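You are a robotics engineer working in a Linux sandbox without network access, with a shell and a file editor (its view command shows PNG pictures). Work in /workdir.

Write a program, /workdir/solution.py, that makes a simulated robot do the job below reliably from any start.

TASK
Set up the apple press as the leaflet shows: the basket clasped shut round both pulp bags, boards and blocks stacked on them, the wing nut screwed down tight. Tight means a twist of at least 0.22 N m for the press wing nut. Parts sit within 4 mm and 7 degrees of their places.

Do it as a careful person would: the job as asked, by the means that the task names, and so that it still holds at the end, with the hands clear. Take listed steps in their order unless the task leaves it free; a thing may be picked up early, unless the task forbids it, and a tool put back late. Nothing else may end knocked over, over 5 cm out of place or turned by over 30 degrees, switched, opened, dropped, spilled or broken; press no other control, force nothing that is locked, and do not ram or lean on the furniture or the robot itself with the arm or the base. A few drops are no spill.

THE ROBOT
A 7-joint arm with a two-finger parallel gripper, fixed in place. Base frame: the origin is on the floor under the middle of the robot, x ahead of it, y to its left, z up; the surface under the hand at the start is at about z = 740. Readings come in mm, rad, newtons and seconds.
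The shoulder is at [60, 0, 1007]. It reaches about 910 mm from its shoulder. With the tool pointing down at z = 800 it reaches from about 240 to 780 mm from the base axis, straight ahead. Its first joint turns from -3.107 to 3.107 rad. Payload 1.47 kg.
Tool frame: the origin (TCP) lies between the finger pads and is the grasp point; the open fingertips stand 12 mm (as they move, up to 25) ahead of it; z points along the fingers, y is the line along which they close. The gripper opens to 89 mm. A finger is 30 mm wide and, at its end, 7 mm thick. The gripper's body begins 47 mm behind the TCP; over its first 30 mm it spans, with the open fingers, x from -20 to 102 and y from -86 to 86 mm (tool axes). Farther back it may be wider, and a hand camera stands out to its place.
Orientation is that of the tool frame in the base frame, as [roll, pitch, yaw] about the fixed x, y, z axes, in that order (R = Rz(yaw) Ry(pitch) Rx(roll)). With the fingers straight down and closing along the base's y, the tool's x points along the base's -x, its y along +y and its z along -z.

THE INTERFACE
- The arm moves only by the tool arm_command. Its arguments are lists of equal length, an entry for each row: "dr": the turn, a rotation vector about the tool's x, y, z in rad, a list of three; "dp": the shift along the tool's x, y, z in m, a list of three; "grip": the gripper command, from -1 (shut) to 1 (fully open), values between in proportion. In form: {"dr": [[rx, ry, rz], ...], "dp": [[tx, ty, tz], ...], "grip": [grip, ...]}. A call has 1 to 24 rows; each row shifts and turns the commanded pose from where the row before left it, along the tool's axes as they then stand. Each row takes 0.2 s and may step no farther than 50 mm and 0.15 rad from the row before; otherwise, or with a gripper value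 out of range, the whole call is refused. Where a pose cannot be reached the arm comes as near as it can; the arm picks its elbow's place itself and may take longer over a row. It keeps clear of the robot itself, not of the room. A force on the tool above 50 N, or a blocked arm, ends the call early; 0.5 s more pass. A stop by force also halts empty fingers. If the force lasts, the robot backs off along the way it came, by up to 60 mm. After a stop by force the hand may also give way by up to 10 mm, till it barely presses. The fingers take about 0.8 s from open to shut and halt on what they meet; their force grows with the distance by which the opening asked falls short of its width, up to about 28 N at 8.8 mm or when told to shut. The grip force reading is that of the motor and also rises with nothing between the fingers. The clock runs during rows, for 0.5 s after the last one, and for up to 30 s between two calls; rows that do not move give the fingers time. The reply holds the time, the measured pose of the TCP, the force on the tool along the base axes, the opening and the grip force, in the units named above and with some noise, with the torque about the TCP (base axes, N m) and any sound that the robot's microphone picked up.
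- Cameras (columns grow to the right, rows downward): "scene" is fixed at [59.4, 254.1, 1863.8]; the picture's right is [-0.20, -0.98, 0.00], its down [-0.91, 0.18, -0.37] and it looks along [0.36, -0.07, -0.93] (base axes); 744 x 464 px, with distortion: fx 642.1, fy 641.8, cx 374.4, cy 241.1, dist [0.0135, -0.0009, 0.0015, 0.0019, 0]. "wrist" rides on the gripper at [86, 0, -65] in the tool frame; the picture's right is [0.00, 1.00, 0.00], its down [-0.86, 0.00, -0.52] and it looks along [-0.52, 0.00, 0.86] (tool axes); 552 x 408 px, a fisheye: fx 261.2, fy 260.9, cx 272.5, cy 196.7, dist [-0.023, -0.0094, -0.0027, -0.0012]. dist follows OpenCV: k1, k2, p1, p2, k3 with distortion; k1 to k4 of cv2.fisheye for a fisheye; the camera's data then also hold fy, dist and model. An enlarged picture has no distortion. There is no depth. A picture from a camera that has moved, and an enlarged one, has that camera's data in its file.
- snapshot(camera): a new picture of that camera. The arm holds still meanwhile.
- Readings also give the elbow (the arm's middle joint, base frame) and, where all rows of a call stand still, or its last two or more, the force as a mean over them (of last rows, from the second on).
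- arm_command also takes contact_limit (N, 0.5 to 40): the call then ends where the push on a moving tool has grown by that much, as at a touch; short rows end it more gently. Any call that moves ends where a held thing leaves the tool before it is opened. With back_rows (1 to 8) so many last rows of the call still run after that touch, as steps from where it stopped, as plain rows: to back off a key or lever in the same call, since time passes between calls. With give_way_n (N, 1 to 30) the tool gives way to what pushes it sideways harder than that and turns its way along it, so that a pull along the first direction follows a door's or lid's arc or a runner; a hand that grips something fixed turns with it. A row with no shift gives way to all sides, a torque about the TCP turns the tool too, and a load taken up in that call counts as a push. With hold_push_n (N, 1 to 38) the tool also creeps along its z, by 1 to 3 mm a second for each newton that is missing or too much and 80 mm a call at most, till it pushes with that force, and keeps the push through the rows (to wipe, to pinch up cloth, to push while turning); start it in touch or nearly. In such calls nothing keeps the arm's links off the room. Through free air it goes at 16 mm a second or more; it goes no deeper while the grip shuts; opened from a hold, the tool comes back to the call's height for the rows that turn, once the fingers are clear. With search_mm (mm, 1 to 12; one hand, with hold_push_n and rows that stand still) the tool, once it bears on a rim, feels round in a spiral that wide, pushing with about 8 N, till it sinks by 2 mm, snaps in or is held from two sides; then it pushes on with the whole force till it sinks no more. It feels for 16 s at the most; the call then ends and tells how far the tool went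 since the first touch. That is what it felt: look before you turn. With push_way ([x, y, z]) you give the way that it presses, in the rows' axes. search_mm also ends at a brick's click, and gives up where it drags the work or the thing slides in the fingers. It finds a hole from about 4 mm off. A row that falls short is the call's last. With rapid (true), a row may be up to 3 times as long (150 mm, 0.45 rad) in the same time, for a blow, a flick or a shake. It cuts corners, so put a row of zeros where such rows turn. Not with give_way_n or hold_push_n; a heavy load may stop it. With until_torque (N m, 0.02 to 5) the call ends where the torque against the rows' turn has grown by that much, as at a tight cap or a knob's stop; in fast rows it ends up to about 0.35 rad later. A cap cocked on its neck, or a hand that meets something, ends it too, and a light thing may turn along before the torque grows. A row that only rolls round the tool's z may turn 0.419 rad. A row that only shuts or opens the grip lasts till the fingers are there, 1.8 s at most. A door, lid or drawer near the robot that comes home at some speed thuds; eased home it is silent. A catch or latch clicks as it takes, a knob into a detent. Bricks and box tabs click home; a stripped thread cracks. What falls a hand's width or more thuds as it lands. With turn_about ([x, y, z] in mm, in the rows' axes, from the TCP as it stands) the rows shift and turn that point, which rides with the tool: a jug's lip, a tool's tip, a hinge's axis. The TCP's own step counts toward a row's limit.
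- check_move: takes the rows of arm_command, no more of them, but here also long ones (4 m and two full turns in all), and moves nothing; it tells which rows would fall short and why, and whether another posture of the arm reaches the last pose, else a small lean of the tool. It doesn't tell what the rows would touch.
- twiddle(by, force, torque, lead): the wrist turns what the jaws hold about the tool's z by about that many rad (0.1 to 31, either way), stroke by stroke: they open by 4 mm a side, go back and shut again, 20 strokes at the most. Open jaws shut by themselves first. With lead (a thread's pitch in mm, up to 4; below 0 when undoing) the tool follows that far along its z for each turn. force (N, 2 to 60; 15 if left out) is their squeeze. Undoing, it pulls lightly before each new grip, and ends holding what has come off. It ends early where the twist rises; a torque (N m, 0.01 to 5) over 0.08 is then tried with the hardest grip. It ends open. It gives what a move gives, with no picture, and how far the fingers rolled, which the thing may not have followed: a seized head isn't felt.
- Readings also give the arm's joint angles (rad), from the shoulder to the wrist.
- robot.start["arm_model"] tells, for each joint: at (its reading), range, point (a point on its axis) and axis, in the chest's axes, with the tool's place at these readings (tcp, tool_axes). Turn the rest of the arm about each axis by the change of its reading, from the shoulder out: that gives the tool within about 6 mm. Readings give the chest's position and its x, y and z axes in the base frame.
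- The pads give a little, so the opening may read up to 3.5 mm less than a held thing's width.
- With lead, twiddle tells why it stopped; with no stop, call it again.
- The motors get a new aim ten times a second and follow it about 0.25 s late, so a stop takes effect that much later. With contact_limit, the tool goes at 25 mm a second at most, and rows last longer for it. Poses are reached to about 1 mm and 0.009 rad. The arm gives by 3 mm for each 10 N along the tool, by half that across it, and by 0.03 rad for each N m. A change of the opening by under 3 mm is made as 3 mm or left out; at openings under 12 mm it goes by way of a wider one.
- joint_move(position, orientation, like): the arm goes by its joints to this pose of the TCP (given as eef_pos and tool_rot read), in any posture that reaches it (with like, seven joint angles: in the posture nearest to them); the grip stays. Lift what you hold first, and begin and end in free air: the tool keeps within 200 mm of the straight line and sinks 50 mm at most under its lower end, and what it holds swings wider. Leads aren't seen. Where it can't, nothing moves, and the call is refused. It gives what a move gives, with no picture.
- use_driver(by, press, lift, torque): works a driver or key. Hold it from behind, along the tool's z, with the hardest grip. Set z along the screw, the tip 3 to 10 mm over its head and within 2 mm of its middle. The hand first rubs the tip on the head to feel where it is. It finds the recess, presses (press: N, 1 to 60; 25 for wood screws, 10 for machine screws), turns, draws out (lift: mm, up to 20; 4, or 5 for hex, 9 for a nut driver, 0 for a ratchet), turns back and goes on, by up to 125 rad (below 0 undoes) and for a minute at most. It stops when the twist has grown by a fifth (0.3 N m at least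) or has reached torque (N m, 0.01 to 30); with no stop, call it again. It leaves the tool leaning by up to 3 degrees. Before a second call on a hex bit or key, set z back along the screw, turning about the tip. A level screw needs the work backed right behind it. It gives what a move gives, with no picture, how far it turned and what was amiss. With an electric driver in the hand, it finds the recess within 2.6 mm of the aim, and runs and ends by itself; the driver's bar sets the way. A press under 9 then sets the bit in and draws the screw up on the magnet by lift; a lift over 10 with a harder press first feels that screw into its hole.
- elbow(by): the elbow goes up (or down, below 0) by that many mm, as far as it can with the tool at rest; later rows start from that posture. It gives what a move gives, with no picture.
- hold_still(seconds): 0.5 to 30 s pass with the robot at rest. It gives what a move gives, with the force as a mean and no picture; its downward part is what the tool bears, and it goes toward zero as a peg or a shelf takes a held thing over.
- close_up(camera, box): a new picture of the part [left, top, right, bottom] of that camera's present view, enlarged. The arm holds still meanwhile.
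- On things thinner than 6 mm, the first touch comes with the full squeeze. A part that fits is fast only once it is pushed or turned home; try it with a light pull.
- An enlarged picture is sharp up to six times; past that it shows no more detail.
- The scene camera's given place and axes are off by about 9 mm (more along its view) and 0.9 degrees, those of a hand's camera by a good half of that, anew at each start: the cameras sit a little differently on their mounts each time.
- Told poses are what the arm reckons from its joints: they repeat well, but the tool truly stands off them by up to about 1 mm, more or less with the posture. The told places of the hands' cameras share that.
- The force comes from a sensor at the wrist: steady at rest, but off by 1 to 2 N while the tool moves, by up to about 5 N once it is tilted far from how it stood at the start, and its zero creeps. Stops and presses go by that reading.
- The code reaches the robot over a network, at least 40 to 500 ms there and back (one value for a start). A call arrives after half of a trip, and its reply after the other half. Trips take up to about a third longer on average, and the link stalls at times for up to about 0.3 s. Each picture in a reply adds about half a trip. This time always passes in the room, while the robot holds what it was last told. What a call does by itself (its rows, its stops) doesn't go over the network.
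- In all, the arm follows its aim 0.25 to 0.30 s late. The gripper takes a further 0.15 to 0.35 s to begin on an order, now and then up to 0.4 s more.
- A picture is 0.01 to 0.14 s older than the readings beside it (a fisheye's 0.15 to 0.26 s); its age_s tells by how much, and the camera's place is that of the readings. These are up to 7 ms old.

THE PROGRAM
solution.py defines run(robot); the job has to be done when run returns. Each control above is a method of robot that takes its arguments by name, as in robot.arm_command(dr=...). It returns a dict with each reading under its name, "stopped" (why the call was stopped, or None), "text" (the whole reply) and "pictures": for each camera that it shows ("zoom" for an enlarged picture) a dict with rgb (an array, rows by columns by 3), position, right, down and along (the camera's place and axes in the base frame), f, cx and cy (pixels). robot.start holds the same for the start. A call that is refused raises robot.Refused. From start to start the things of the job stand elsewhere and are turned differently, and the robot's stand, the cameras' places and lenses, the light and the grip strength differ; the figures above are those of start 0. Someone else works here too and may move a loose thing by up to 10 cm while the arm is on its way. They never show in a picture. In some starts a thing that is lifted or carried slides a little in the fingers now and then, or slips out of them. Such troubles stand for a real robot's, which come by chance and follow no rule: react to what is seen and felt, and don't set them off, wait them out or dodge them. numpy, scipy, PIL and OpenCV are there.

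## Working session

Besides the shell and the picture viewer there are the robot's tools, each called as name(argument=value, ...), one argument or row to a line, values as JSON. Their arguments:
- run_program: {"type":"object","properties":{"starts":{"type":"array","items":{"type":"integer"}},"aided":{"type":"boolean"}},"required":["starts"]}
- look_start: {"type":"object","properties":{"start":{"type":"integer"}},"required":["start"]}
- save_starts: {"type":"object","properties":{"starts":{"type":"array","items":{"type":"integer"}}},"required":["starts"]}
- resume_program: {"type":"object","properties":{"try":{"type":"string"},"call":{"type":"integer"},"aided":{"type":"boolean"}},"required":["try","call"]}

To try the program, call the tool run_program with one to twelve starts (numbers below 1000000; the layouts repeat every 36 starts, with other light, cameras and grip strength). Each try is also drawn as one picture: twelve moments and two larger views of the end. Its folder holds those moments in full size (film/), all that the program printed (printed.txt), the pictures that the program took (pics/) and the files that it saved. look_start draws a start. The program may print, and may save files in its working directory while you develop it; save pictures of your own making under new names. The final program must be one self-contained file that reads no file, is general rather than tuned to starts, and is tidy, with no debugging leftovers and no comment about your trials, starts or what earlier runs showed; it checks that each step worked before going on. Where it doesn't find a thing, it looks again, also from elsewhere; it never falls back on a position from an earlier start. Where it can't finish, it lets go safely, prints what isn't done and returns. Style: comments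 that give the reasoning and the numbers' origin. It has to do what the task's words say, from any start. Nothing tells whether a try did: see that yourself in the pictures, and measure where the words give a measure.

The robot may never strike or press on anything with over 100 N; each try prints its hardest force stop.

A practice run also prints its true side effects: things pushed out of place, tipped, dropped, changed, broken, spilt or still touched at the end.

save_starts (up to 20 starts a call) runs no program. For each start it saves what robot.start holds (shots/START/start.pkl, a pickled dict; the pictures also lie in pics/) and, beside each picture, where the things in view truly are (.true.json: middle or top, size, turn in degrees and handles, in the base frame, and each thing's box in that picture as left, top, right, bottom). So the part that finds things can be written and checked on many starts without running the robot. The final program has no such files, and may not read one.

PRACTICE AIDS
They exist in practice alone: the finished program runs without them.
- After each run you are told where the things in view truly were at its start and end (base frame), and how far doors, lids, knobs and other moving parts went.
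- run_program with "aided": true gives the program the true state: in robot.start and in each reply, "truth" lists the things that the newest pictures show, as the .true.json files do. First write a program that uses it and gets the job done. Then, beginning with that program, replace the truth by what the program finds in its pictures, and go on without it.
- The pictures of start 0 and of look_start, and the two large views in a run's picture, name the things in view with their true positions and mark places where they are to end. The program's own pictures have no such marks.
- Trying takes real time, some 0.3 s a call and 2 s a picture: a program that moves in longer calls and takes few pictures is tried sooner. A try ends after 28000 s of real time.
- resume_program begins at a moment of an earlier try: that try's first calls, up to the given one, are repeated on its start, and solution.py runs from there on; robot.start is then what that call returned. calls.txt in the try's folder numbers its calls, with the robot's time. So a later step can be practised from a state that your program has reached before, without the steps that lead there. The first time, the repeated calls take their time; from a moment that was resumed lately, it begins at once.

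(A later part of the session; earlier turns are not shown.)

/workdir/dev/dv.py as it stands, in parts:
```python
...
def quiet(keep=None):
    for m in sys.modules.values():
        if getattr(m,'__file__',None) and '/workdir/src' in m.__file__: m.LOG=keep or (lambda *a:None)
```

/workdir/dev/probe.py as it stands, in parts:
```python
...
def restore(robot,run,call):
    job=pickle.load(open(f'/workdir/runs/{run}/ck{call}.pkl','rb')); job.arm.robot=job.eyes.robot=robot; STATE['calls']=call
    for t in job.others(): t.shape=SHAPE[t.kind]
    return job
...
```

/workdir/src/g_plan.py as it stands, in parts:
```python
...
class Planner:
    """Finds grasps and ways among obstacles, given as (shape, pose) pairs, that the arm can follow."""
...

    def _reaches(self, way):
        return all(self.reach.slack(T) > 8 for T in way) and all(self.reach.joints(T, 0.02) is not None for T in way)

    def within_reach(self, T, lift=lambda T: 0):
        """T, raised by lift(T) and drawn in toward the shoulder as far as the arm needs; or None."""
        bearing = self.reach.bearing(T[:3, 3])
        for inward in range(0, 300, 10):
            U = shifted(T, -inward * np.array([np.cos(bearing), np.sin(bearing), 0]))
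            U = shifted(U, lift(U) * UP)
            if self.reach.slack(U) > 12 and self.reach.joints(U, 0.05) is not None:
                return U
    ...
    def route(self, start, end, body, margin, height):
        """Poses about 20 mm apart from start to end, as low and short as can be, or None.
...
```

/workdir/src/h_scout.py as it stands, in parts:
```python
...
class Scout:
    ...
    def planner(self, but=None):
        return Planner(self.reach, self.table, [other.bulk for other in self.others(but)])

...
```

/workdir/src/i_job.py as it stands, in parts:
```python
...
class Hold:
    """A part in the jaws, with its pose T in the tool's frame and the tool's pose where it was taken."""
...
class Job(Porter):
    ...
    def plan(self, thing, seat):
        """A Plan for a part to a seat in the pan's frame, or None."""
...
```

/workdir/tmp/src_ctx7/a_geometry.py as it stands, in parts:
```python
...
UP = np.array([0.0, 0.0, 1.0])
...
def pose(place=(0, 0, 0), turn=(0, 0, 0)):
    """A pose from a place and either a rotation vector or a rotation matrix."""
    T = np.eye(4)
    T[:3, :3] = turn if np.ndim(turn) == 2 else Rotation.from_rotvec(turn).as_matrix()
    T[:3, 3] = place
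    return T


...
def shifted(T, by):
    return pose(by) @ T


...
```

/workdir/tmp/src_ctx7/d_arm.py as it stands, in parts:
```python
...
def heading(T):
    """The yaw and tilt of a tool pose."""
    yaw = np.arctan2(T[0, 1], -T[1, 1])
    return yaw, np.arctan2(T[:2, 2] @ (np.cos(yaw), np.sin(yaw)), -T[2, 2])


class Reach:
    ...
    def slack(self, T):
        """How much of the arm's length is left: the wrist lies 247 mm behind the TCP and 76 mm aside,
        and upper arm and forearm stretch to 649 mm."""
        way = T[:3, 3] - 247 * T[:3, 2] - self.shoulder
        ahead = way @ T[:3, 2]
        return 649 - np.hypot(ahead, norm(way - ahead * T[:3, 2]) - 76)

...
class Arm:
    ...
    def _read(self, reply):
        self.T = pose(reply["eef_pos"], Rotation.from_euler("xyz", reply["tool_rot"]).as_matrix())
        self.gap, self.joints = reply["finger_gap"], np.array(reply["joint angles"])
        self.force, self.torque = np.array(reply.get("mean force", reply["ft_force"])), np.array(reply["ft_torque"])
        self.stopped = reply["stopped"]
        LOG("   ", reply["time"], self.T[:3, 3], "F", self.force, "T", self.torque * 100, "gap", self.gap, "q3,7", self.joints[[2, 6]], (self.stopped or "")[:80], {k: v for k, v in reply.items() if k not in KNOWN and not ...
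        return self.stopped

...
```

View /workdir/tmp/a.png

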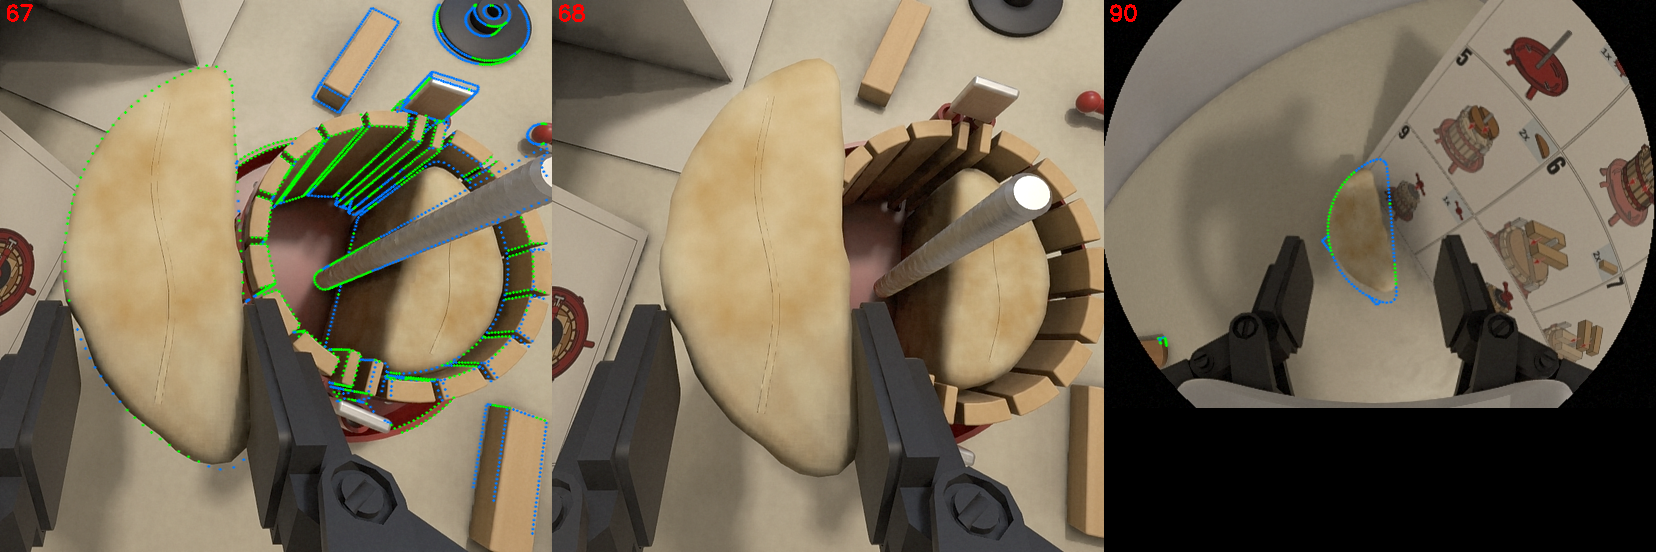

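```bash
cd /workdir; python - <<'E'
p='src/d_arm.py'; s=open(p).read()
s=s.replace('''        self.stopped = reply["stopped"]
''','''        # A row that falls short ends its call too, and later rows would count from the wrong pose.
        self.stopped = reply["stopped"] or next((key for key in reply if key.startswith("out of reach")), None)
''')
open(p,'w').write(s)

p='src/g_plan.py'; s=open(p).read()
s=s.replace('''    def _reaches(self, way):
        return all(self.reach.slack(T) > 8 for T in way) and all(self.reach.joints(T, 0.02) is not None for T in way)
''','''    def _reaches(self, way):
        """Whether the arm can follow the poses. Where a joint would jump, the wrist flips into another posture."""
        last = None
        for T in way if all(self.reach.slack(T) > 8 for T in way) else [None]:
            joints = None if T is None else self.reach.joints(T, 0.02)
            if joints is None or last is not None and np.abs(joints - last).max() > 0.6:
                return False
            last = joints
        return True
''')
open(p,'w').write(s)
E
cd dev; cat > t30.py <<'E'
from dv import *
import i_job,probe
from i_job import *
quiet(); np.set_printoptions(precision=2)
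job=probe.restore(None,'033_start13',185); print(job.reach.range.T)
t=[t for t in job.loose if t.kind=='bag'][0]; seat=job.steps[2][1][0]
p=job.plan(t,seat); pl=job.planner(t); g=p.grasp; print(p.cost,np.degrees(heading(t.T@g.T)),np.degrees(heading(p.goal@g.T)))
body=Hold(t,g,None).body; a=shifted(t.T@g.T,30*UP); b=shifted(p.goal@g.T,(40,0,112))
t0=time.time(); w=pl.route(a,b,body,14,25); print('new',w is not None,time.time()-t0)
if w:
    for T in w[::3]: print(T[:3,3].round(),np.degrees(heading(T)).round(),job.reach.joints(T,.02))
Planner._reaches=lambda self,way:all(self.reach.slack(T) > 8 for T in way) and all(self.reach.joints(T, 0.02) is not None for T in way)
print('old')
for T in pl.route(a,b,body,14,25)[::2]: print(T[:3,3].round(),np.degrees(heading(T)).round(),job.reach.joints(T,.02))
E
OMP_NUM_THREADS=1 python t30.py
```

```text
[[-3.05 -2.02 -3.05 -0.05 -3.05 -1.66 -3.05]
 [ 3.05  2.06  3.05  3.16  3.05  3.11  3.05]]
5.06258158952445 [92.16 45.  ] [-87.16  45.  ]
new True 1.7336106300354004
[661. 503. 860.] [92. 45.] [ 0.55  1.04  0.    0.97  0.9   0.91 -1.55]
[664. 472. 853.] [79. 45.] [ 0.57  0.88  0.    1.28  1.02  0.65 -1.55]
[668. 425. 911.] [59. 45.] [ 0.59  0.64  0.    1.56  1.    0.36 -1.29]
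[672. 378. 947.] [39. 45.] [ 0.59  0.5   0.    1.77  0.61  0.11 -0.67]
[677. 331. 972.] [19. 45.] [ 0.46  0.4   0.    1.84 -0.63  0.15  0.71]
[675. 285. 972.] [-1. 45.] [ 0.47  0.35  0.    1.83 -0.98  0.41  1.29]
[660. 240. 937.] [-21.  45.] [ 0.51  0.37  0.    1.85 -1.08  0.66  1.67]
[646. 195. 882.] [-41.  45.] [ 0.52  0.47  0.    1.82 -1.06  0.87  1.96]
[631. 151. 901.] [-61.  45.] [ 0.52  0.48  0.    1.73 -0.9   1.14  2.06]
[616. 106. 979.] [-81.  45.] [ 0.48  0.47  0.    1.51 -0.74  1.49  2.07]
[612.  91. 986.] [-87.  45.] [ 0.46  0.5   0.    1.44 -0.71  1.58  2.11]
old
[661. 503. 860.] [92. 45.] [ 0.55  1.04  0.    0.97  0.9   0.91 -1.55]
[653. 489. 853.] [86. 45.] [ 0.57  0.92  0.    1.2   0.98  0.75 -1.58]
[637. 462. 853.] [72. 45.] [ 0.62  0.75  0.    1.5   1.15  0.49 -1.59]
[621. 435. 853.] [59. 45.] [ 0.67  0.65  0.    1.68  1.34  0.25 -1.59]
[615. 405. 853.] [46. 45.] [ 0.72  0.61  0.    1.75  1.56  0.05 -1.61]
[615. 374. 853.] [32. 45.] [ 0.63  0.56  0.    2.05  0.18 -0.25 -0.13]
[615. 342. 854.] [19. 45.] [ 0.48  0.51  0.    1.87 -1.74  0.1   1.85]
[614. 311. 854.] [ 6. 45.] [ 0.5   0.45  0.    1.96 -1.6   0.28  1.89]
[614. 279. 854.] [-7. 45.] [ 0.53  0.42  0.    1.99 -1.45  0.45  1.94]
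[613. 248. 853.] [-21.  45.] [ 0.55  0.42  0.    1.99 -1.31  0.62  1.99]
[613. 217. 853.] [-34.  45.] [ 0.56  0.44  0.    1.96 -1.17  0.78  2.05]
[613. 185. 853.] [-47.  45.] [ 0.55  0.47  0.    1.89 -1.05  0.93  2.1 ]
[612. 154. 901.] [-61.  45.] [ 0.54  0.44  0.    1.79 -0.89  1.14  2.08]
[612. 122. 979.] [-74.  45.] [ 0.51  0.42  0.    1.59 -0.77  1.41  2.04]
[612.  91. 986.] [-87.  45.] [ 0.46  0.5   0.    1.44 -0.71  1.58  2.11]
[612.  91. 986.] [-87.  45.] [ 0.46  0.5   0.    1.44 -0.71  1.58  2.11]
```

```bash
cd /workdir; cat dev/resume.txt; wc -l src/*.py
```

```text
   208 src/a_geometry.py
   126 src/b_parts.py
   217 src/c_vision.py
   146 src/d_arm.py
   152 src/e_eyes.py
   236 src/f_find.py
   261 src/g_plan.py
   254 src/h_scout.py
   508 src/i_job.py
  2108 total
```

```bash
cd /workdir; cat src/i_job.py
```

```text
from h_scout import *  # build: drop


# ---------------------------------------------------------------- taking and carrying

class Hold:
    """A part in the jaws, with its pose T in the tool's frame and the tool's pose where it was taken."""

    def __init__(self, thing, g, tool):
        self.thing, self.grasp, self.source = thing, g, tool
        self.T, self.outline = inv(g.T), thing.shape

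    @property
    def body(self):
        return np.r_[hand(round(self.grasp.width)).skin, apply(self.T, self.thing.shape.skin)]

    def see_resting(self, view, screens):
        """Measures the part before it is lifted, while only its place and turn on its support are unknown.

        A curved part is pinched along a line only, and may or may not turn to the jaws as they close.
        """
        shape, before = self.thing.shape, self.thing.T
        pinch = apply(view.tool, fingertip(self.grasp.width) * UP)
        starts = [(0, before), (0, before @ self.grasp.skew),
                  *((0.05, nudged(before, pinch, np.zeros(3), (0, 0, turn))) for turn in rad([5, -5, 10, -10]))]
        _, T, fit = max(((doubt, *settle([view], shape, start, screens, 2, 4)) for doubt, start in starts),
                        key=lambda entry: entry[2].support - entry[0])
        LOG("  resting", (inv(inv(self.grasp.T)) @ inv(view.tool) @ T)[:3, 3], np.degrees(turn_of(self.grasp.T @ inv(view.tool) @ T)), f"{fit.support:.2f}")  # build: drop
        self.T = inv(view.tool) @ T
        # Later pictures are compared with this one's outline, so that the model's own errors cancel.
        self.outline = traced(view, shape, inv(view.T) @ T, 1.5 if self.thing.kind == "bag" else 0.4)

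    def see(self, view, screens):
        """Measures how the part has slid or swung in the plane of the pads, which leave it no other freedom."""
        def slid(x):
            return nudged(self.T, fingertip(self.grasp.width) * UP, x[:3], x[3:])

        fit = fit_widely([term(view, self.outline, lambda x: view.tool @ slid(x), screens)],
                         [2, 0.4, 2, 0.008, 0.05, 0.015], 8, (3, 1, 3, 1, 3, 1))
        LOG("  held", fit.x * (1, 1, 1, 57, 57, 57), f"{fit.support:.2f} n{fit.count:.0f}")  # build: drop
        self.T = slid(fit.x)
        self.thing.T = view.tool @ self.T


class Porter(Scout):
    """Takes parts, carries them and sets them down."""

    def __init__(self, robot):
        super().__init__(robot)
        self.hold, self.mishaps = None, 0

    def varied(self, choice):
        """The grasps, with their costs shuffled after mishaps in a row, so that a bad one is not tried for ever."""
        shuffle = np.random.default_rng(self.mishaps).uniform(0, max(0, self.mishaps - 1), len(choice))
        return [g._replace(cost=g.cost + extra) for g, extra in zip(choice, shuffle)]

    def check_hold(self):
        """Keeps the held part's pose up to date, and notices by the closing jaws if it has slipped out."""
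        thing = self.hold.thing
        thing.T = self.arm.T @ self.hold.T
        if self.arm.gap < self.hold.grasp.width / 2 or "left the tool" in (self.arm.stopped or ""):
            LOG("SLIP", thing.kind, thing.middle)  # build: drop
            self.hold = None
            self.forget(thing)
            if thing.kind == "block":
                self.rests["block"] = [np.eye(4), rolled("block", np.eye(4), (np.pi / 2, 0, 0))]
            raise Lost(thing)

    def follow(self, way, **options):
        stopped = self.arm.go(*way, **options)
        self.check_hold()
        if stopped:
            raise Lost(self.hold.thing)

    def grip(self, thing, g, take):
        """Brings the tool from just above a part down to take, grips the part and lifts it."""
        arm, opening = self.arm, self.arm.gap
        arm.go(shifted(take, LIFT * UP))
        if arm.go(take, step=4, contact_limit=5) and arm.T[2, 3] > take[2, 3] + 4:
            raise Lost(thing.holder or thing)
        # A part that is taken askew may stay so, and then holds the jaws farther apart.
        if not g.width - 4 < arm.jaws(0) < max(g.width + 4, g.opening - 10):
            arm.jaws(opening)
            self.forget(thing)
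            raise Lost(thing)
        self.hold, thing.holder = Hold(thing, g, arm.T), None
        if thing.kind != "clasp":
            view = self.eyes.zoom(apply(thing.T, thing.shape.corners))
            self.hold.see_resting(view, self.solids(thing))
            self.check_hold(); TRUE(self, thing, view)  # build: drop
        self.follow([shifted(arm.aim, LIFT * UP)], step=8)

    def take(self, thing, g):
        """Looks at a loose part, grips it and lifts it."""
        self.arm.jaws(g.opening)
        seen = thing.holder or thing
        self.travel(self.lookout(seen, *heading(thing.T @ g.skew @ g.T)), 235)
        view = self.eyes.look()
        if self.pan_gone([view]):
            raise Lost(self.pan)
        self.sight(thing, view, 4)
        # A last look from just above, since the part may have been moved while the arm came down.
        self.travel(shifted(thing.T @ g.skew @ g.T, LIFT * UP), 0)
        self.sight(thing, self.eyes.zoom(apply(seen.T, seen.shape.corners)), 2.5)
        self.grip(thing, g, thing.T @ g.skew @ g.T)

    def way_to(self, T):
        """A low way for the tool with its part to T, or as near to it as the arm reaches."""
        planner = self.planner(self.hold.thing)
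        end = planner.within_reach(T)
        way = None if end is None else planner.route(self.arm.aim, end, self.hold.body, 14, 25)
        if way is None:
            raise Blocked(f"no way to carry the {self.hold.thing.kind} was found")
        return way

    def shows_press(self, T):
        """Whether the camera would see a good part of the pan's rim, with the tool and the held part at T."""
        points = apply(inv(T) @ self.pan.T, level(arc(90, n=24), 57))
        inside = self.eyes.first.holds(self.eyes.first.pixels(apply(inv(self.eyes.mount), points)), 20)
        eye = self.eyes.mount[:3, 3]
        behind = self.hold.thing.shape.hides(apply(inv(self.hold.T), eye), apply(inv(self.hold.T), points))
        return (inside & ~behind).mean() > 0.4

    def carry(self, goal):
        """Carries the part to the press, with a look at the pan on the way, before it could strike a moved one."""
        way = self.way_to(goal @ inv(self.hold.T))
        showing = [k for k, T in enumerate(way[:-1]) if self.shows_press(T)]
        # The pan's radius, 100 mm that it may have been moved, and half a basket.
        afar = [k for k in showing if norm(way[k][:2, 3] - self.pan.T[:2, 3]) > 270]
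        for k in afar[-1:] or showing[:1]:
            self.follow(way[:k + 1], step=25)
            way = way[k + 1:]
            if self.pan_gone([self.eyes.zoom(apply(self.pan.T, self.pan.shape.corners))]):
                raise Lost(self.pan)
        self.follow(way, step=25)

    def let_go(self):
        self.hold = None
        self.arm.jaws(self.arm.gap + LET_GO)
        self.arm.move(LIFT * UP, step=8)

    def set_down(self, T):
        """Brings the tool over T, lowers the part till it touches, and lets go."""
        self.follow(self.way_to(shifted(T, LIFT * UP)), step=25)
        self.arm.go(shifted(T, -4 * UP), step=2, contact_limit=4)
        self.check_hold()
        self.let_go()

    def fetch(self, thing):
        """Sets a part upright on a free spot in easy reach."""
        middle, choice = thing.shape.middle, self.varied(fetching_grasps(thing.kind))
        spots = self.free_spots(thing)[::6] if thing.kind != "clasp" else []
        # A block on its side may be rolled either way.
        ups = [np.eye(4)] + [rolled("block", np.eye(4), (np.pi, 0, 0))] * (thing.kind == "block")
        for spot in spots[:4]:
            goals = [flat(*spot, self.table, yaw) @ flat(-middle[0], -middle[1], 0) @ up
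                     for yaw in rad(np.arange(0, 360, 30)) for up in ups]
            plan = self.planner(thing).plan(thing, choice, goals, LIFT * UP, self.solids(thing), 0)
            if plan:
                LOG("== fetch", thing.kind, spot, f"cost {plan.cost:.1f}", np.degrees(turn_of(plan.grasp.skew)), np.degrees(heading(thing.T @ plan.grasp.skew @ plan.grasp.T)))  # build: drop
                self.take(thing, plan.grasp)
                self.set_down(plan.goal @ inv(self.hold.T))
                self.forget(thing)
                self.search(np.r_[spot, self.table + 30])
                return
        raise Unfinished(f"no way to take the {thing.kind} was found")


# ---------------------------------------------------------------- the job

# What goes where, in the leaflet's order: a kind of part and its seats in the pan's frame. Halves are
# aimed outward by half their play, so that they clear each other, the keys and the spindle.
HALF_TURN = flat(0, 0, 0, np.pi)
STEPS = [(kind, [seat] if kind in ("plate", "nut") else [seat, HALF_TURN @ seat]) for kind, seat in [
    ("basket", flat(0, 1.3, FLOOR)), ("clasp", flat(EYE_X, 0, 98)), ("bag", flat(0, 0.3, FLOOR)),
    ("board", flat(0, 1.4, 130)), ("block", flat(21, 0, 144, np.pi / 2)), ("block", flat(0, 21, 164)),
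    ("plate", flat(0, 0, 184)), ("nut", flat(0, 0, SPINDLE_TOP - 2))]]
# The turns, in degrees, after which a part sits just as well.
ALIKE = dict(clasp=180, block=180, plate=30, nut=30)
# How high over its seat a part is lined up: about 10 mm over the rim, eye or spindle that it has to pass.
HOVER = dict(basket=24, clasp=35, bag=104, board=18, block=12, plate=41, nut=12)
# How far a part may be let go over its seat where the fingers do not fit into the basket or between blocks.
MOST_DROP = dict(bag=33, board=5, block=3)
# Where to aim, one try after the other, when a part lands on a rim: the play is only about 1 mm each way.
RETRIES = [(0, 0), (0, 1), (0, -1), (1.5, 0), (-1.5, 0), (0, 2), (2.5, 1), (-2.5, 1), (0, -2)]
# What is checked again after bags and boards, which rub on the basket halves.
DISTURBED = dict(bag=("basket", "clasp"), board=("clasp",))
NUT_SEAT, PITCH = 200.0, 1.75  # the plate's top, and the lead of the M12 spindle
TIGHT = 0.33  # N m: half as much again as the 0.22 asked for, since the reading is good to only 0.03


class Job(Porter):
    """Builds up the press."""

    def __init__(self, robot):
        super().__init__(robot)
        self.steps, self.faults = [(kind, list(seats)) for kind, seats in STEPS], []

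    def look_at(self, thing, seat, spindle):
        """An enlarged picture of a part and of its seat with 20 mm round it, and maybe of the spindle's top."""
        corners = thing.shape.corners
        around = corners + 20 * np.sign(corners - thing.shape.middle) * (1, 1, 0)
        top = disc(10, SPINDLE_TOP, SPINDLE_TOP, 4 * spindle)
        return self.eyes.zoom(np.r_[apply(thing.T, corners), apply(self.pan.T, np.r_[apply(seat, around), top])])

    def measure(self, seat):
        """Finds the held part and the press in one picture, so that the camera's errors cancel."""
        self.check_hold()
        thing = self.hold.thing
        on_spindle = thing.kind in ("plate", "nut")
        view = self.look_at(thing, seat, on_spindle)
        self.hold.see(view, self.solids(thing))
        self.find_press([view], thing, ["pan"] if on_spindle else ["pan", "basket", "board", "block"])
        TRUE(self, thing, view)  # build: drop

    def line_up(self, seat):
        """Hovers the part right over its seat, given in the pan's frame."""
        thing = self.hold.thing
        for _ in range(4):
            self.measure(seat)
            hover = shifted(self.pan.T @ seat, HOVER[thing.kind] * UP)
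            off = norm((apply(hover, thing.shape.corners) - apply(thing.T, thing.shape.corners))[:, :2], axis=1).max()
            self.arm.go(hover @ inv(self.hold.T), step=10, rest=2)
            if off < 2.5:
                break

    def lower(self, goal, drop):
        """Lowers the part till it touches or is drop over its goal; returns whether it got there."""
        kind, put = self.hold.thing.kind, shifted(goal @ inv(self.hold.T), drop * UP)
        # Clasp, bag and plate may rub on their way in. For the rest, more force would only swing them in the fingers.
        limit = dict(clasp=6, bag=6, plate=8).get(kind, 3)
        if self.arm.aim[2, 3] < put[2, 3] + 45 or not self.arm.go(shifted(put, 40 * UP), step=4, contact_limit=limit):
            self.check_hold()
            self.arm.go(put if drop else shifted(put, -6 * UP), step=1.5, contact_limit=limit)
        self.check_hold()
        short = self.arm.T[2, 3] - put[2, 3]
        LOG("  lowered", (self.arm.T - put)[:3, 3], "drop", round(drop, 1), bool(self.arm.stopped))  # build: drop
        # Rims, keys and eyes stand 6 mm or more over a seat; a board is let go before it is that far in.
        return not self.arm.stopped if kind == "board" else short < 3.5

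    def insert(self, seat, drop):
        """Lowers the held part into its seat, aiming a little differently each time that it lands on a rim."""
        kind = self.hold.thing.kind
        for x, y in RETRIES:
            aim = seat @ flat(x, y, 0)
            self.line_up(aim)
            if self.lower(self.pan.T @ aim, drop):
                return
            self.arm.go(shifted(self.pan.T @ aim @ inv(self.hold.T), HOVER[kind] * UP), step=8)
        # It must sit in the fingers otherwise than thought, and has to be taken anew.
        raise Lost(self.hold.thing)

    def inspect(self, thing, seat):
        """Measures a part that has been let go; returns by what shift and how many degrees it is off its seat.

        Seen from straight over the spindle, its place does not depend on any height; a second view tells those.
        """
        thing.T = self.pan.T @ seat
        views = [self.look_at(thing, seat, False)]
        R = pointing(heading(self.arm.aim)[0], 0.26)
        above = self.planner().perch(pose(apply(self.pan.T, 370 * UP) - R @ self.eyes.mount[:3, 3], R), self.arm.gap, 235)
        if above is not None:
            with contextlib.suppress(Blocked):
                self.travel(above, 0)
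                views.append(self.look_at(thing, seat, True))
        self.find_press(views, thing, ["pan"])
        goal = self.pan.T @ seat
        middle = apply(goal, thing.shape.middle)
        terms = [term(view, thing.shape, lambda x: nudged(goal, middle, x[:3], x[3:]), self.solids(thing)) for view in views]
        fit = Fit(terms, [1.5, 1.5, 1.5, 0.025, 0.025, dict(nut=0.3, clasp=0.1).get(thing.kind, 0.03)], 7)
        if fit.support < 0.4:
            # With so much freedom a model matches a little better by chance, which must not count.
            wide = Fit(terms, [6, 6, 4, 0.05, 0.05, 0.3], 22)
            LOG("  wide", round(fit.support, 2), round(wide.support, 2), wide.x)  # build: drop
            fit = wide if wide.support > fit.support + 0.1 else fit
        thing.T = nudged(goal, middle, fit.x[:3], fit.x[3:])
        LOG("  seated", fit.x * (1, 1, 1, 57, 57, 57), f"{fit.support:.2f} n{fit.count:.0f}"); TRUE(self, thing, views[-1])  # build: drop
        if fit.support < 0.2:
            raise Lost(thing)
        return fit.x[:3], np.degrees(norm(fit.x[3:5] if thing.kind in ("plate", "nut") else fit.x[3:]))

    def reach_for(self, part, choice, goal):
        """Brings the hand over a part of the press, ready to move it to a goal; returns the grasp, or None."""
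        plan = self.planner(part).plan(part, choice, [goal], LIFT * UP, self.solids(part), 0)
        with contextlib.suppress(Blocked):
            if plan:
                LOG("  nudge", part.kind, (goal - part.T)[:3, 3], np.degrees(heading(part.T @ plan.grasp.T)), plan.grasp.width)  # build: drop
                self.arm.jaws(plan.grasp.opening)
                self.travel(shifted(part.T @ plan.grasp.T, LIFT * UP), 0)
                return plan.grasp
        return None

    def centre(self, bag, seat):
        """Inspects a bag and, since no finger fits beside it, slides it along the seam by a fingertip on its top."""
        shift, turn = self.inspect(bag, seat)
        for _ in range(4):
            along = bag.T[:3, 0]
            off = shift @ along
            # Bag and arm give by 1.8 mm before it slides. Pressing behind its middle keeps it from tipping.
            drag = -(off + 1.8 * np.sign(off)) * along
            if abs(off) < 1.8 or abs(shift[2]) > 3 or not self.reach_for(bag, presses(12 * np.sign(off)), shifted(bag.T, drag)):
                break
            if self.arm.move(-(LIFT + 5) * UP, step=2, contact_limit=2):
                # 4 mm deeper make about 5 N, with which the fingertip holds better than the pan's floor.
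                self.arm.go(shifted(self.arm.aim, -4 * UP), shifted(self.arm.aim, drag - 4 * UP), step=1, rest=2)
            self.arm.move(LIFT * UP, step=8)
            shift, turn = self.inspect(bag, seat)
        return shift, turn

    def review(self, part):
        """Measures a basket half or a clasp again, and turns a clasp back in its eyes if need be.

        Each millimetre that a half has shifted along the seam turns the clasps by 4 degrees.
        """
        for _ in range(3):
            shift = self.inspect(part, part.seat)[0]
            goal = shifted(self.pan.T @ part.seat, shift * (0.5, 0.5, 1))
            askew = part.kind == "clasp" and abs(yaw_of(inv(goal) @ part.T)) > rad(3.5)
            g = askew and self.reach_for(part, grasps("clasp"), goal)
            if not g:
                break
            if not self.arm.go(part.T @ g.T, step=4, contact_limit=5):
                self.arm.jaws(0)
                self.arm.go(goal @ g.T, turn=0.03, rest=2)
            self.let_go()
        return True

    def seat(self, thing, plan):
        """Brings a part to its seat, checks it there, and takes it again if it does not sit well."""
        seat, kind = inv(self.pan.T) @ plan.goal, thing.kind
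        outward = (apply(plan.goal, thing.shape.middle) - self.pan.T[:3, 3]) * (1, 1, 0)
        if kind in ("plate", "nut"):
            # A part for the spindle first waits aside, so that the camera sees the spindle's top past it.
            outward = -(plan.goal @ plan.grasp.T)[:3, 0] * (1, 1, 0) * 1.4
        else:
            outward /= norm(outward)
        waits = [shifted(plan.goal, aside * outward + (HOVER[kind] + 8) * UP) for aside in (40, 25, 10, 0)]
        self.take(thing, plan.grasp)
        self.carry(next((T for T in waits if fits(plan.grasp.width, T @ plan.grasp.T, self.solids(thing))), waits[-1]))
        aim = seat
        for tries_left in (2, 1, 0):
            try:
                self.insert(aim, plan.drop)
            except Lost:
                # A part that has slipped out over its seat may well have landed in it.
                if self.hold:
                    raise
                self.arm.jaws(plan.grasp.width + LET_GO)
                self.arm.move(LIFT * UP, step=8)
            else:
                if kind == "nut":
                    seat = self.tighten()
                elif kind == "bag":
                    # A bag swings toward the off-centre grip as it leaves it, so it starts from the other side.
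                    self.arm.move(-2.5 * np.sign(plan.grasp.T[0, 3]) * plan.goal[:3, 0], step=1, contact_limit=2)
                self.let_go()
            shift, turn = self.centre(thing, seat) if kind == "bag" else self.inspect(thing, seat)
            # Only blocks lie free, and so are held to half the 4 mm allowed; the others are guided by their seats.
            # A board that has caught on a rim with one corner is only 2 mm too high in its middle.
            good = (norm(shift[:2]) < (2 if kind == "block" else 3.3) and -3 < shift[2] < (1.3 if kind == "board" else 3)
                    and turn < 4.5)
            drop = max(0, plan.drop - shift[2])
            if good or kind == "nut" or drop > 6 or not tries_left:
                break
            take = shifted(thing.T @ plan.grasp.T, drop * UP)
            self.travel(shifted(take, LIFT * UP), 0)
            self.grip(thing, plan.grasp, take)
            if kind == "block" and norm(shift) < 5:
                aim = shifted(aim, -0.5 * (inv(self.pan.T)[:3, :3] @ shift) * (1, 1, 0))
        if abs(shift[2]) > 5:
            raise Unfinished(f"a {kind} is not down in its place")
        thing.seat = seat
        if norm(shift) > 4 or turn > 7:
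            self.faults.append(f"a {kind} sits {norm(shift):.1f} mm and {turn:.0f} degrees off its place")

    def screw(self, angle, step, rest=0, **options):
        """Turns the tool clockwise round the spindle; returns why it was stopped, or None."""
        axis, count = inv(self.arm.aim) @ pose(self.pan.T[:3, 3]), int(abs(angle) / step) + 1
        return self.arm.rows([axis @ flat(0, 0, 0, -angle / count) @ inv(axis)] * count + [np.eye(4)] * rest, **options)

    def tighten(self):
        """Runs the nut down by half turns and tightens it; returns its pose in the pan's frame."""
        arm, g = self.arm, self.hold.grasp
        height, zero = arm.T[2, 3], arm.torque[2]
        seated = height - (self.hold.thing.T[2, 3] - self.pan.T[2, 3] - NUT_SEAT)
        # From the spindle's top it is 15 mm at the most, or 17 half turns.
        for _ in range(24):
            angle = 2.0 - arm.joints[6]
            height = max(seated, height - PITCH * angle / (2 * np.pi))
            # A light push lets the thread catch. Running free, the twist stays under 0.06 N m.
            if self.screw(angle, 0.135, hold_push_n=4, until_torque=0.1):
                arm.aim = arm.T
                while arm.joints[6] < 2.85:
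                    self.screw(0.018, 0.02, rest=2)
                    LOG("slow", arm.joints[6].round(2).item(), (arm.torque[2] - zero).round(2).item(), round(arm.T[2, 3] - seated, 1))  # build: drop
                    if arm.torque[2] - zero > TIGHT:
                        return flat(0, 0, NUT_SEAT, yaw_of(inv(self.pan.T) @ arm.T @ inv(g.T)))
            LOG("stroke", arm.joints[6].round(2).item(), (arm.torque[2] - zero).round(2).item(), round(arm.T[2, 3] - seated, 1), round(height - seated, 1))  # build: drop
            # The open fingers rise over the wings, go back by half a turn and grip the hub again.
            self.hold = None
            again = pose((*self.pan.T[:2, 3], height), pointing(heading(arm.T)[0] + np.pi))
            arm.aim = arm.T
            arm.jaws(g.opening)
            arm.rows([pose((0, 0, -12))] * 2 + [pose(turn=(0, 0, -np.pi / 8))] * 8)
            arm.go(shifted(again, 24 * UP), again, step=10)
            zero = arm.torque[2]
            if abs(arm.jaws(0) - g.width) > 6:
                raise Unfinished("the nut could not be gripped again")
        raise Unfinished("the nut did not get tight")

    # ------------------------------------------------------------ the steps

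    def plan(self, thing, seat):
        """A Plan for a part to a seat in the pan's frame, or None."""
        goal, choice = self.pan.T @ seat, self.varied(grasps(thing.kind))
        if thing.kind == "board":
            # A board fits its basket half with only 1.5 mm to spare, so it goes by where that half stands.
            half = min((part for part in self.press if part.kind == "basket"),
                       key=lambda part: norm(part.middle - apply(goal, thing.shape.middle)))
            goal = flat(*apply(half.T, (0, 0.2, 0))[:2], goal[2, 3], yaw_of(half.T))
        elif thing.kind == "nut":
            choice = [g for g in choice if g.T[2, 2] < -0.999]
        goals = [goal @ flat(0, 0, 0, rad(yaw)) for yaw in range(0, 360, ALIKE.get(thing.kind, 360))]
        plan = self.planner(thing).plan(thing, choice, goals, HOVER[thing.kind] * UP, self.solids(thing),
                                        MOST_DROP.get(thing.kind, 0))
        if plan and thing.kind == "nut":
            # With the wrist wound back, the first stroke takes the nut well onto its thread.
            wrist = self.reach.joints(plan.goal @ plan.grasp.T)[6]
            plan = plan._replace(goal=plan.goal @ flat(0, 0, 0, wrist + 2.2))
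        return plan

    def fill(self, kind, seats):
        """Works toward filling one of the seats with the nearest part of the kind; returns whether all are filled."""
        HOOK("step", self)  # build: drop
        things = [thing for thing in self.loose if thing.kind == kind]
        if not things:
            # A clasp may still be in its holder, and is counted again with it.
            self.loose = [thing for thing in self.loose if (kind, thing.kind) != ("clasp", "holder")]
            self.gather(self.sweep(np.linspace(86, -34, 8)))
            if kind not in (thing.kind for thing in self.loose):
                raise Unfinished(f"a {kind} was not found")
            return False
        thing = min(things, key=lambda thing: norm(thing.middle - self.pan.middle))
        plans = [(plan, k) for k, seat in enumerate(seats) if (plan := self.plan(thing, seat))]
        if not plans:
            self.fetch(thing)
            return False
        plan, k = min(plans, key=lambda entry: entry[0].cost)
        LOG("==", kind, f"cost {plan.cost:.1f} drop {plan.drop:.0f}", np.degrees(heading(thing.T @ plan.grasp.T)), np.degrees(heading(plan.goal @ plan.grasp.T)), plan.grasp.T[:3, 3])  # build: drop
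        self.seat(thing, plan)
        del seats[k]
        self.forget(thing)
        self.press.append(thing)
        self.mishaps = 0
        return not seats

    def put_back(self):
        """Sets the part in hand, if any, down where it was taken."""
        if self.hold:
            with contextlib.suppress(Lost):
                self.set_down(self.hold.source)

    def persist(self, task, *details):
        """Repeats a task till it tells that it is done, and recovers from what goes wrong meanwhile."""
        for _ in range(12):
            try:
                if task(*details):
                    return
            except (Lost, Blocked) as trouble:
                LOG("LOST", getattr(trouble, "thing", self.pan).kind, repr(trouble))  # build: drop
                self.mishaps += 1
                place = trouble.thing if isinstance(trouble, Lost) else None
                self.put_back()
                self.arm.move(LIFT * UP, step=8)
                self.search(np.r_[place.middle[:2] if place else self.arm.T[:2, 3], self.table + 30])
        raise Unfinished("too much went wrong in one step")

    def work(self):
        for kind, seats in self.steps:
            if not seats: continue  # build: drop
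            self.persist(self.fill, kind, seats)
            for part in self.press:
                if part.kind in DISTURBED.get(kind, ()):
                    self.persist(self.review, part)

    def leave(self):
        """Frees the hand without letting anything fall, and takes it up and away from the work."""
        with contextlib.suppress(Unfinished):
            self.put_back()
        if self.hold:
            self.arm.move(-300 * UP, step=4, contact_limit=4)
        if self.arm.grip < -0.99:
            self.let_go()
        with contextlib.suppress(Unfinished):
            self.travel(self.outlook(self.reach.bearing(self.arm.T[:3, 3]), 330, 0.3))


def run(robot):
    job = Job(robot)
    try:
        job.survey()
        job.work()
    except Unfinished as trouble:
        print(f"Stopped, since {trouble}.")
    job.leave()
    job.eyes.look(); HOOK('end', job)  # build: drop
    for fault in job.faults + [f"{len(seats)} x {kind} not in place" for kind, seats in job.steps if seats]:
        print("Not done:", fault)
```

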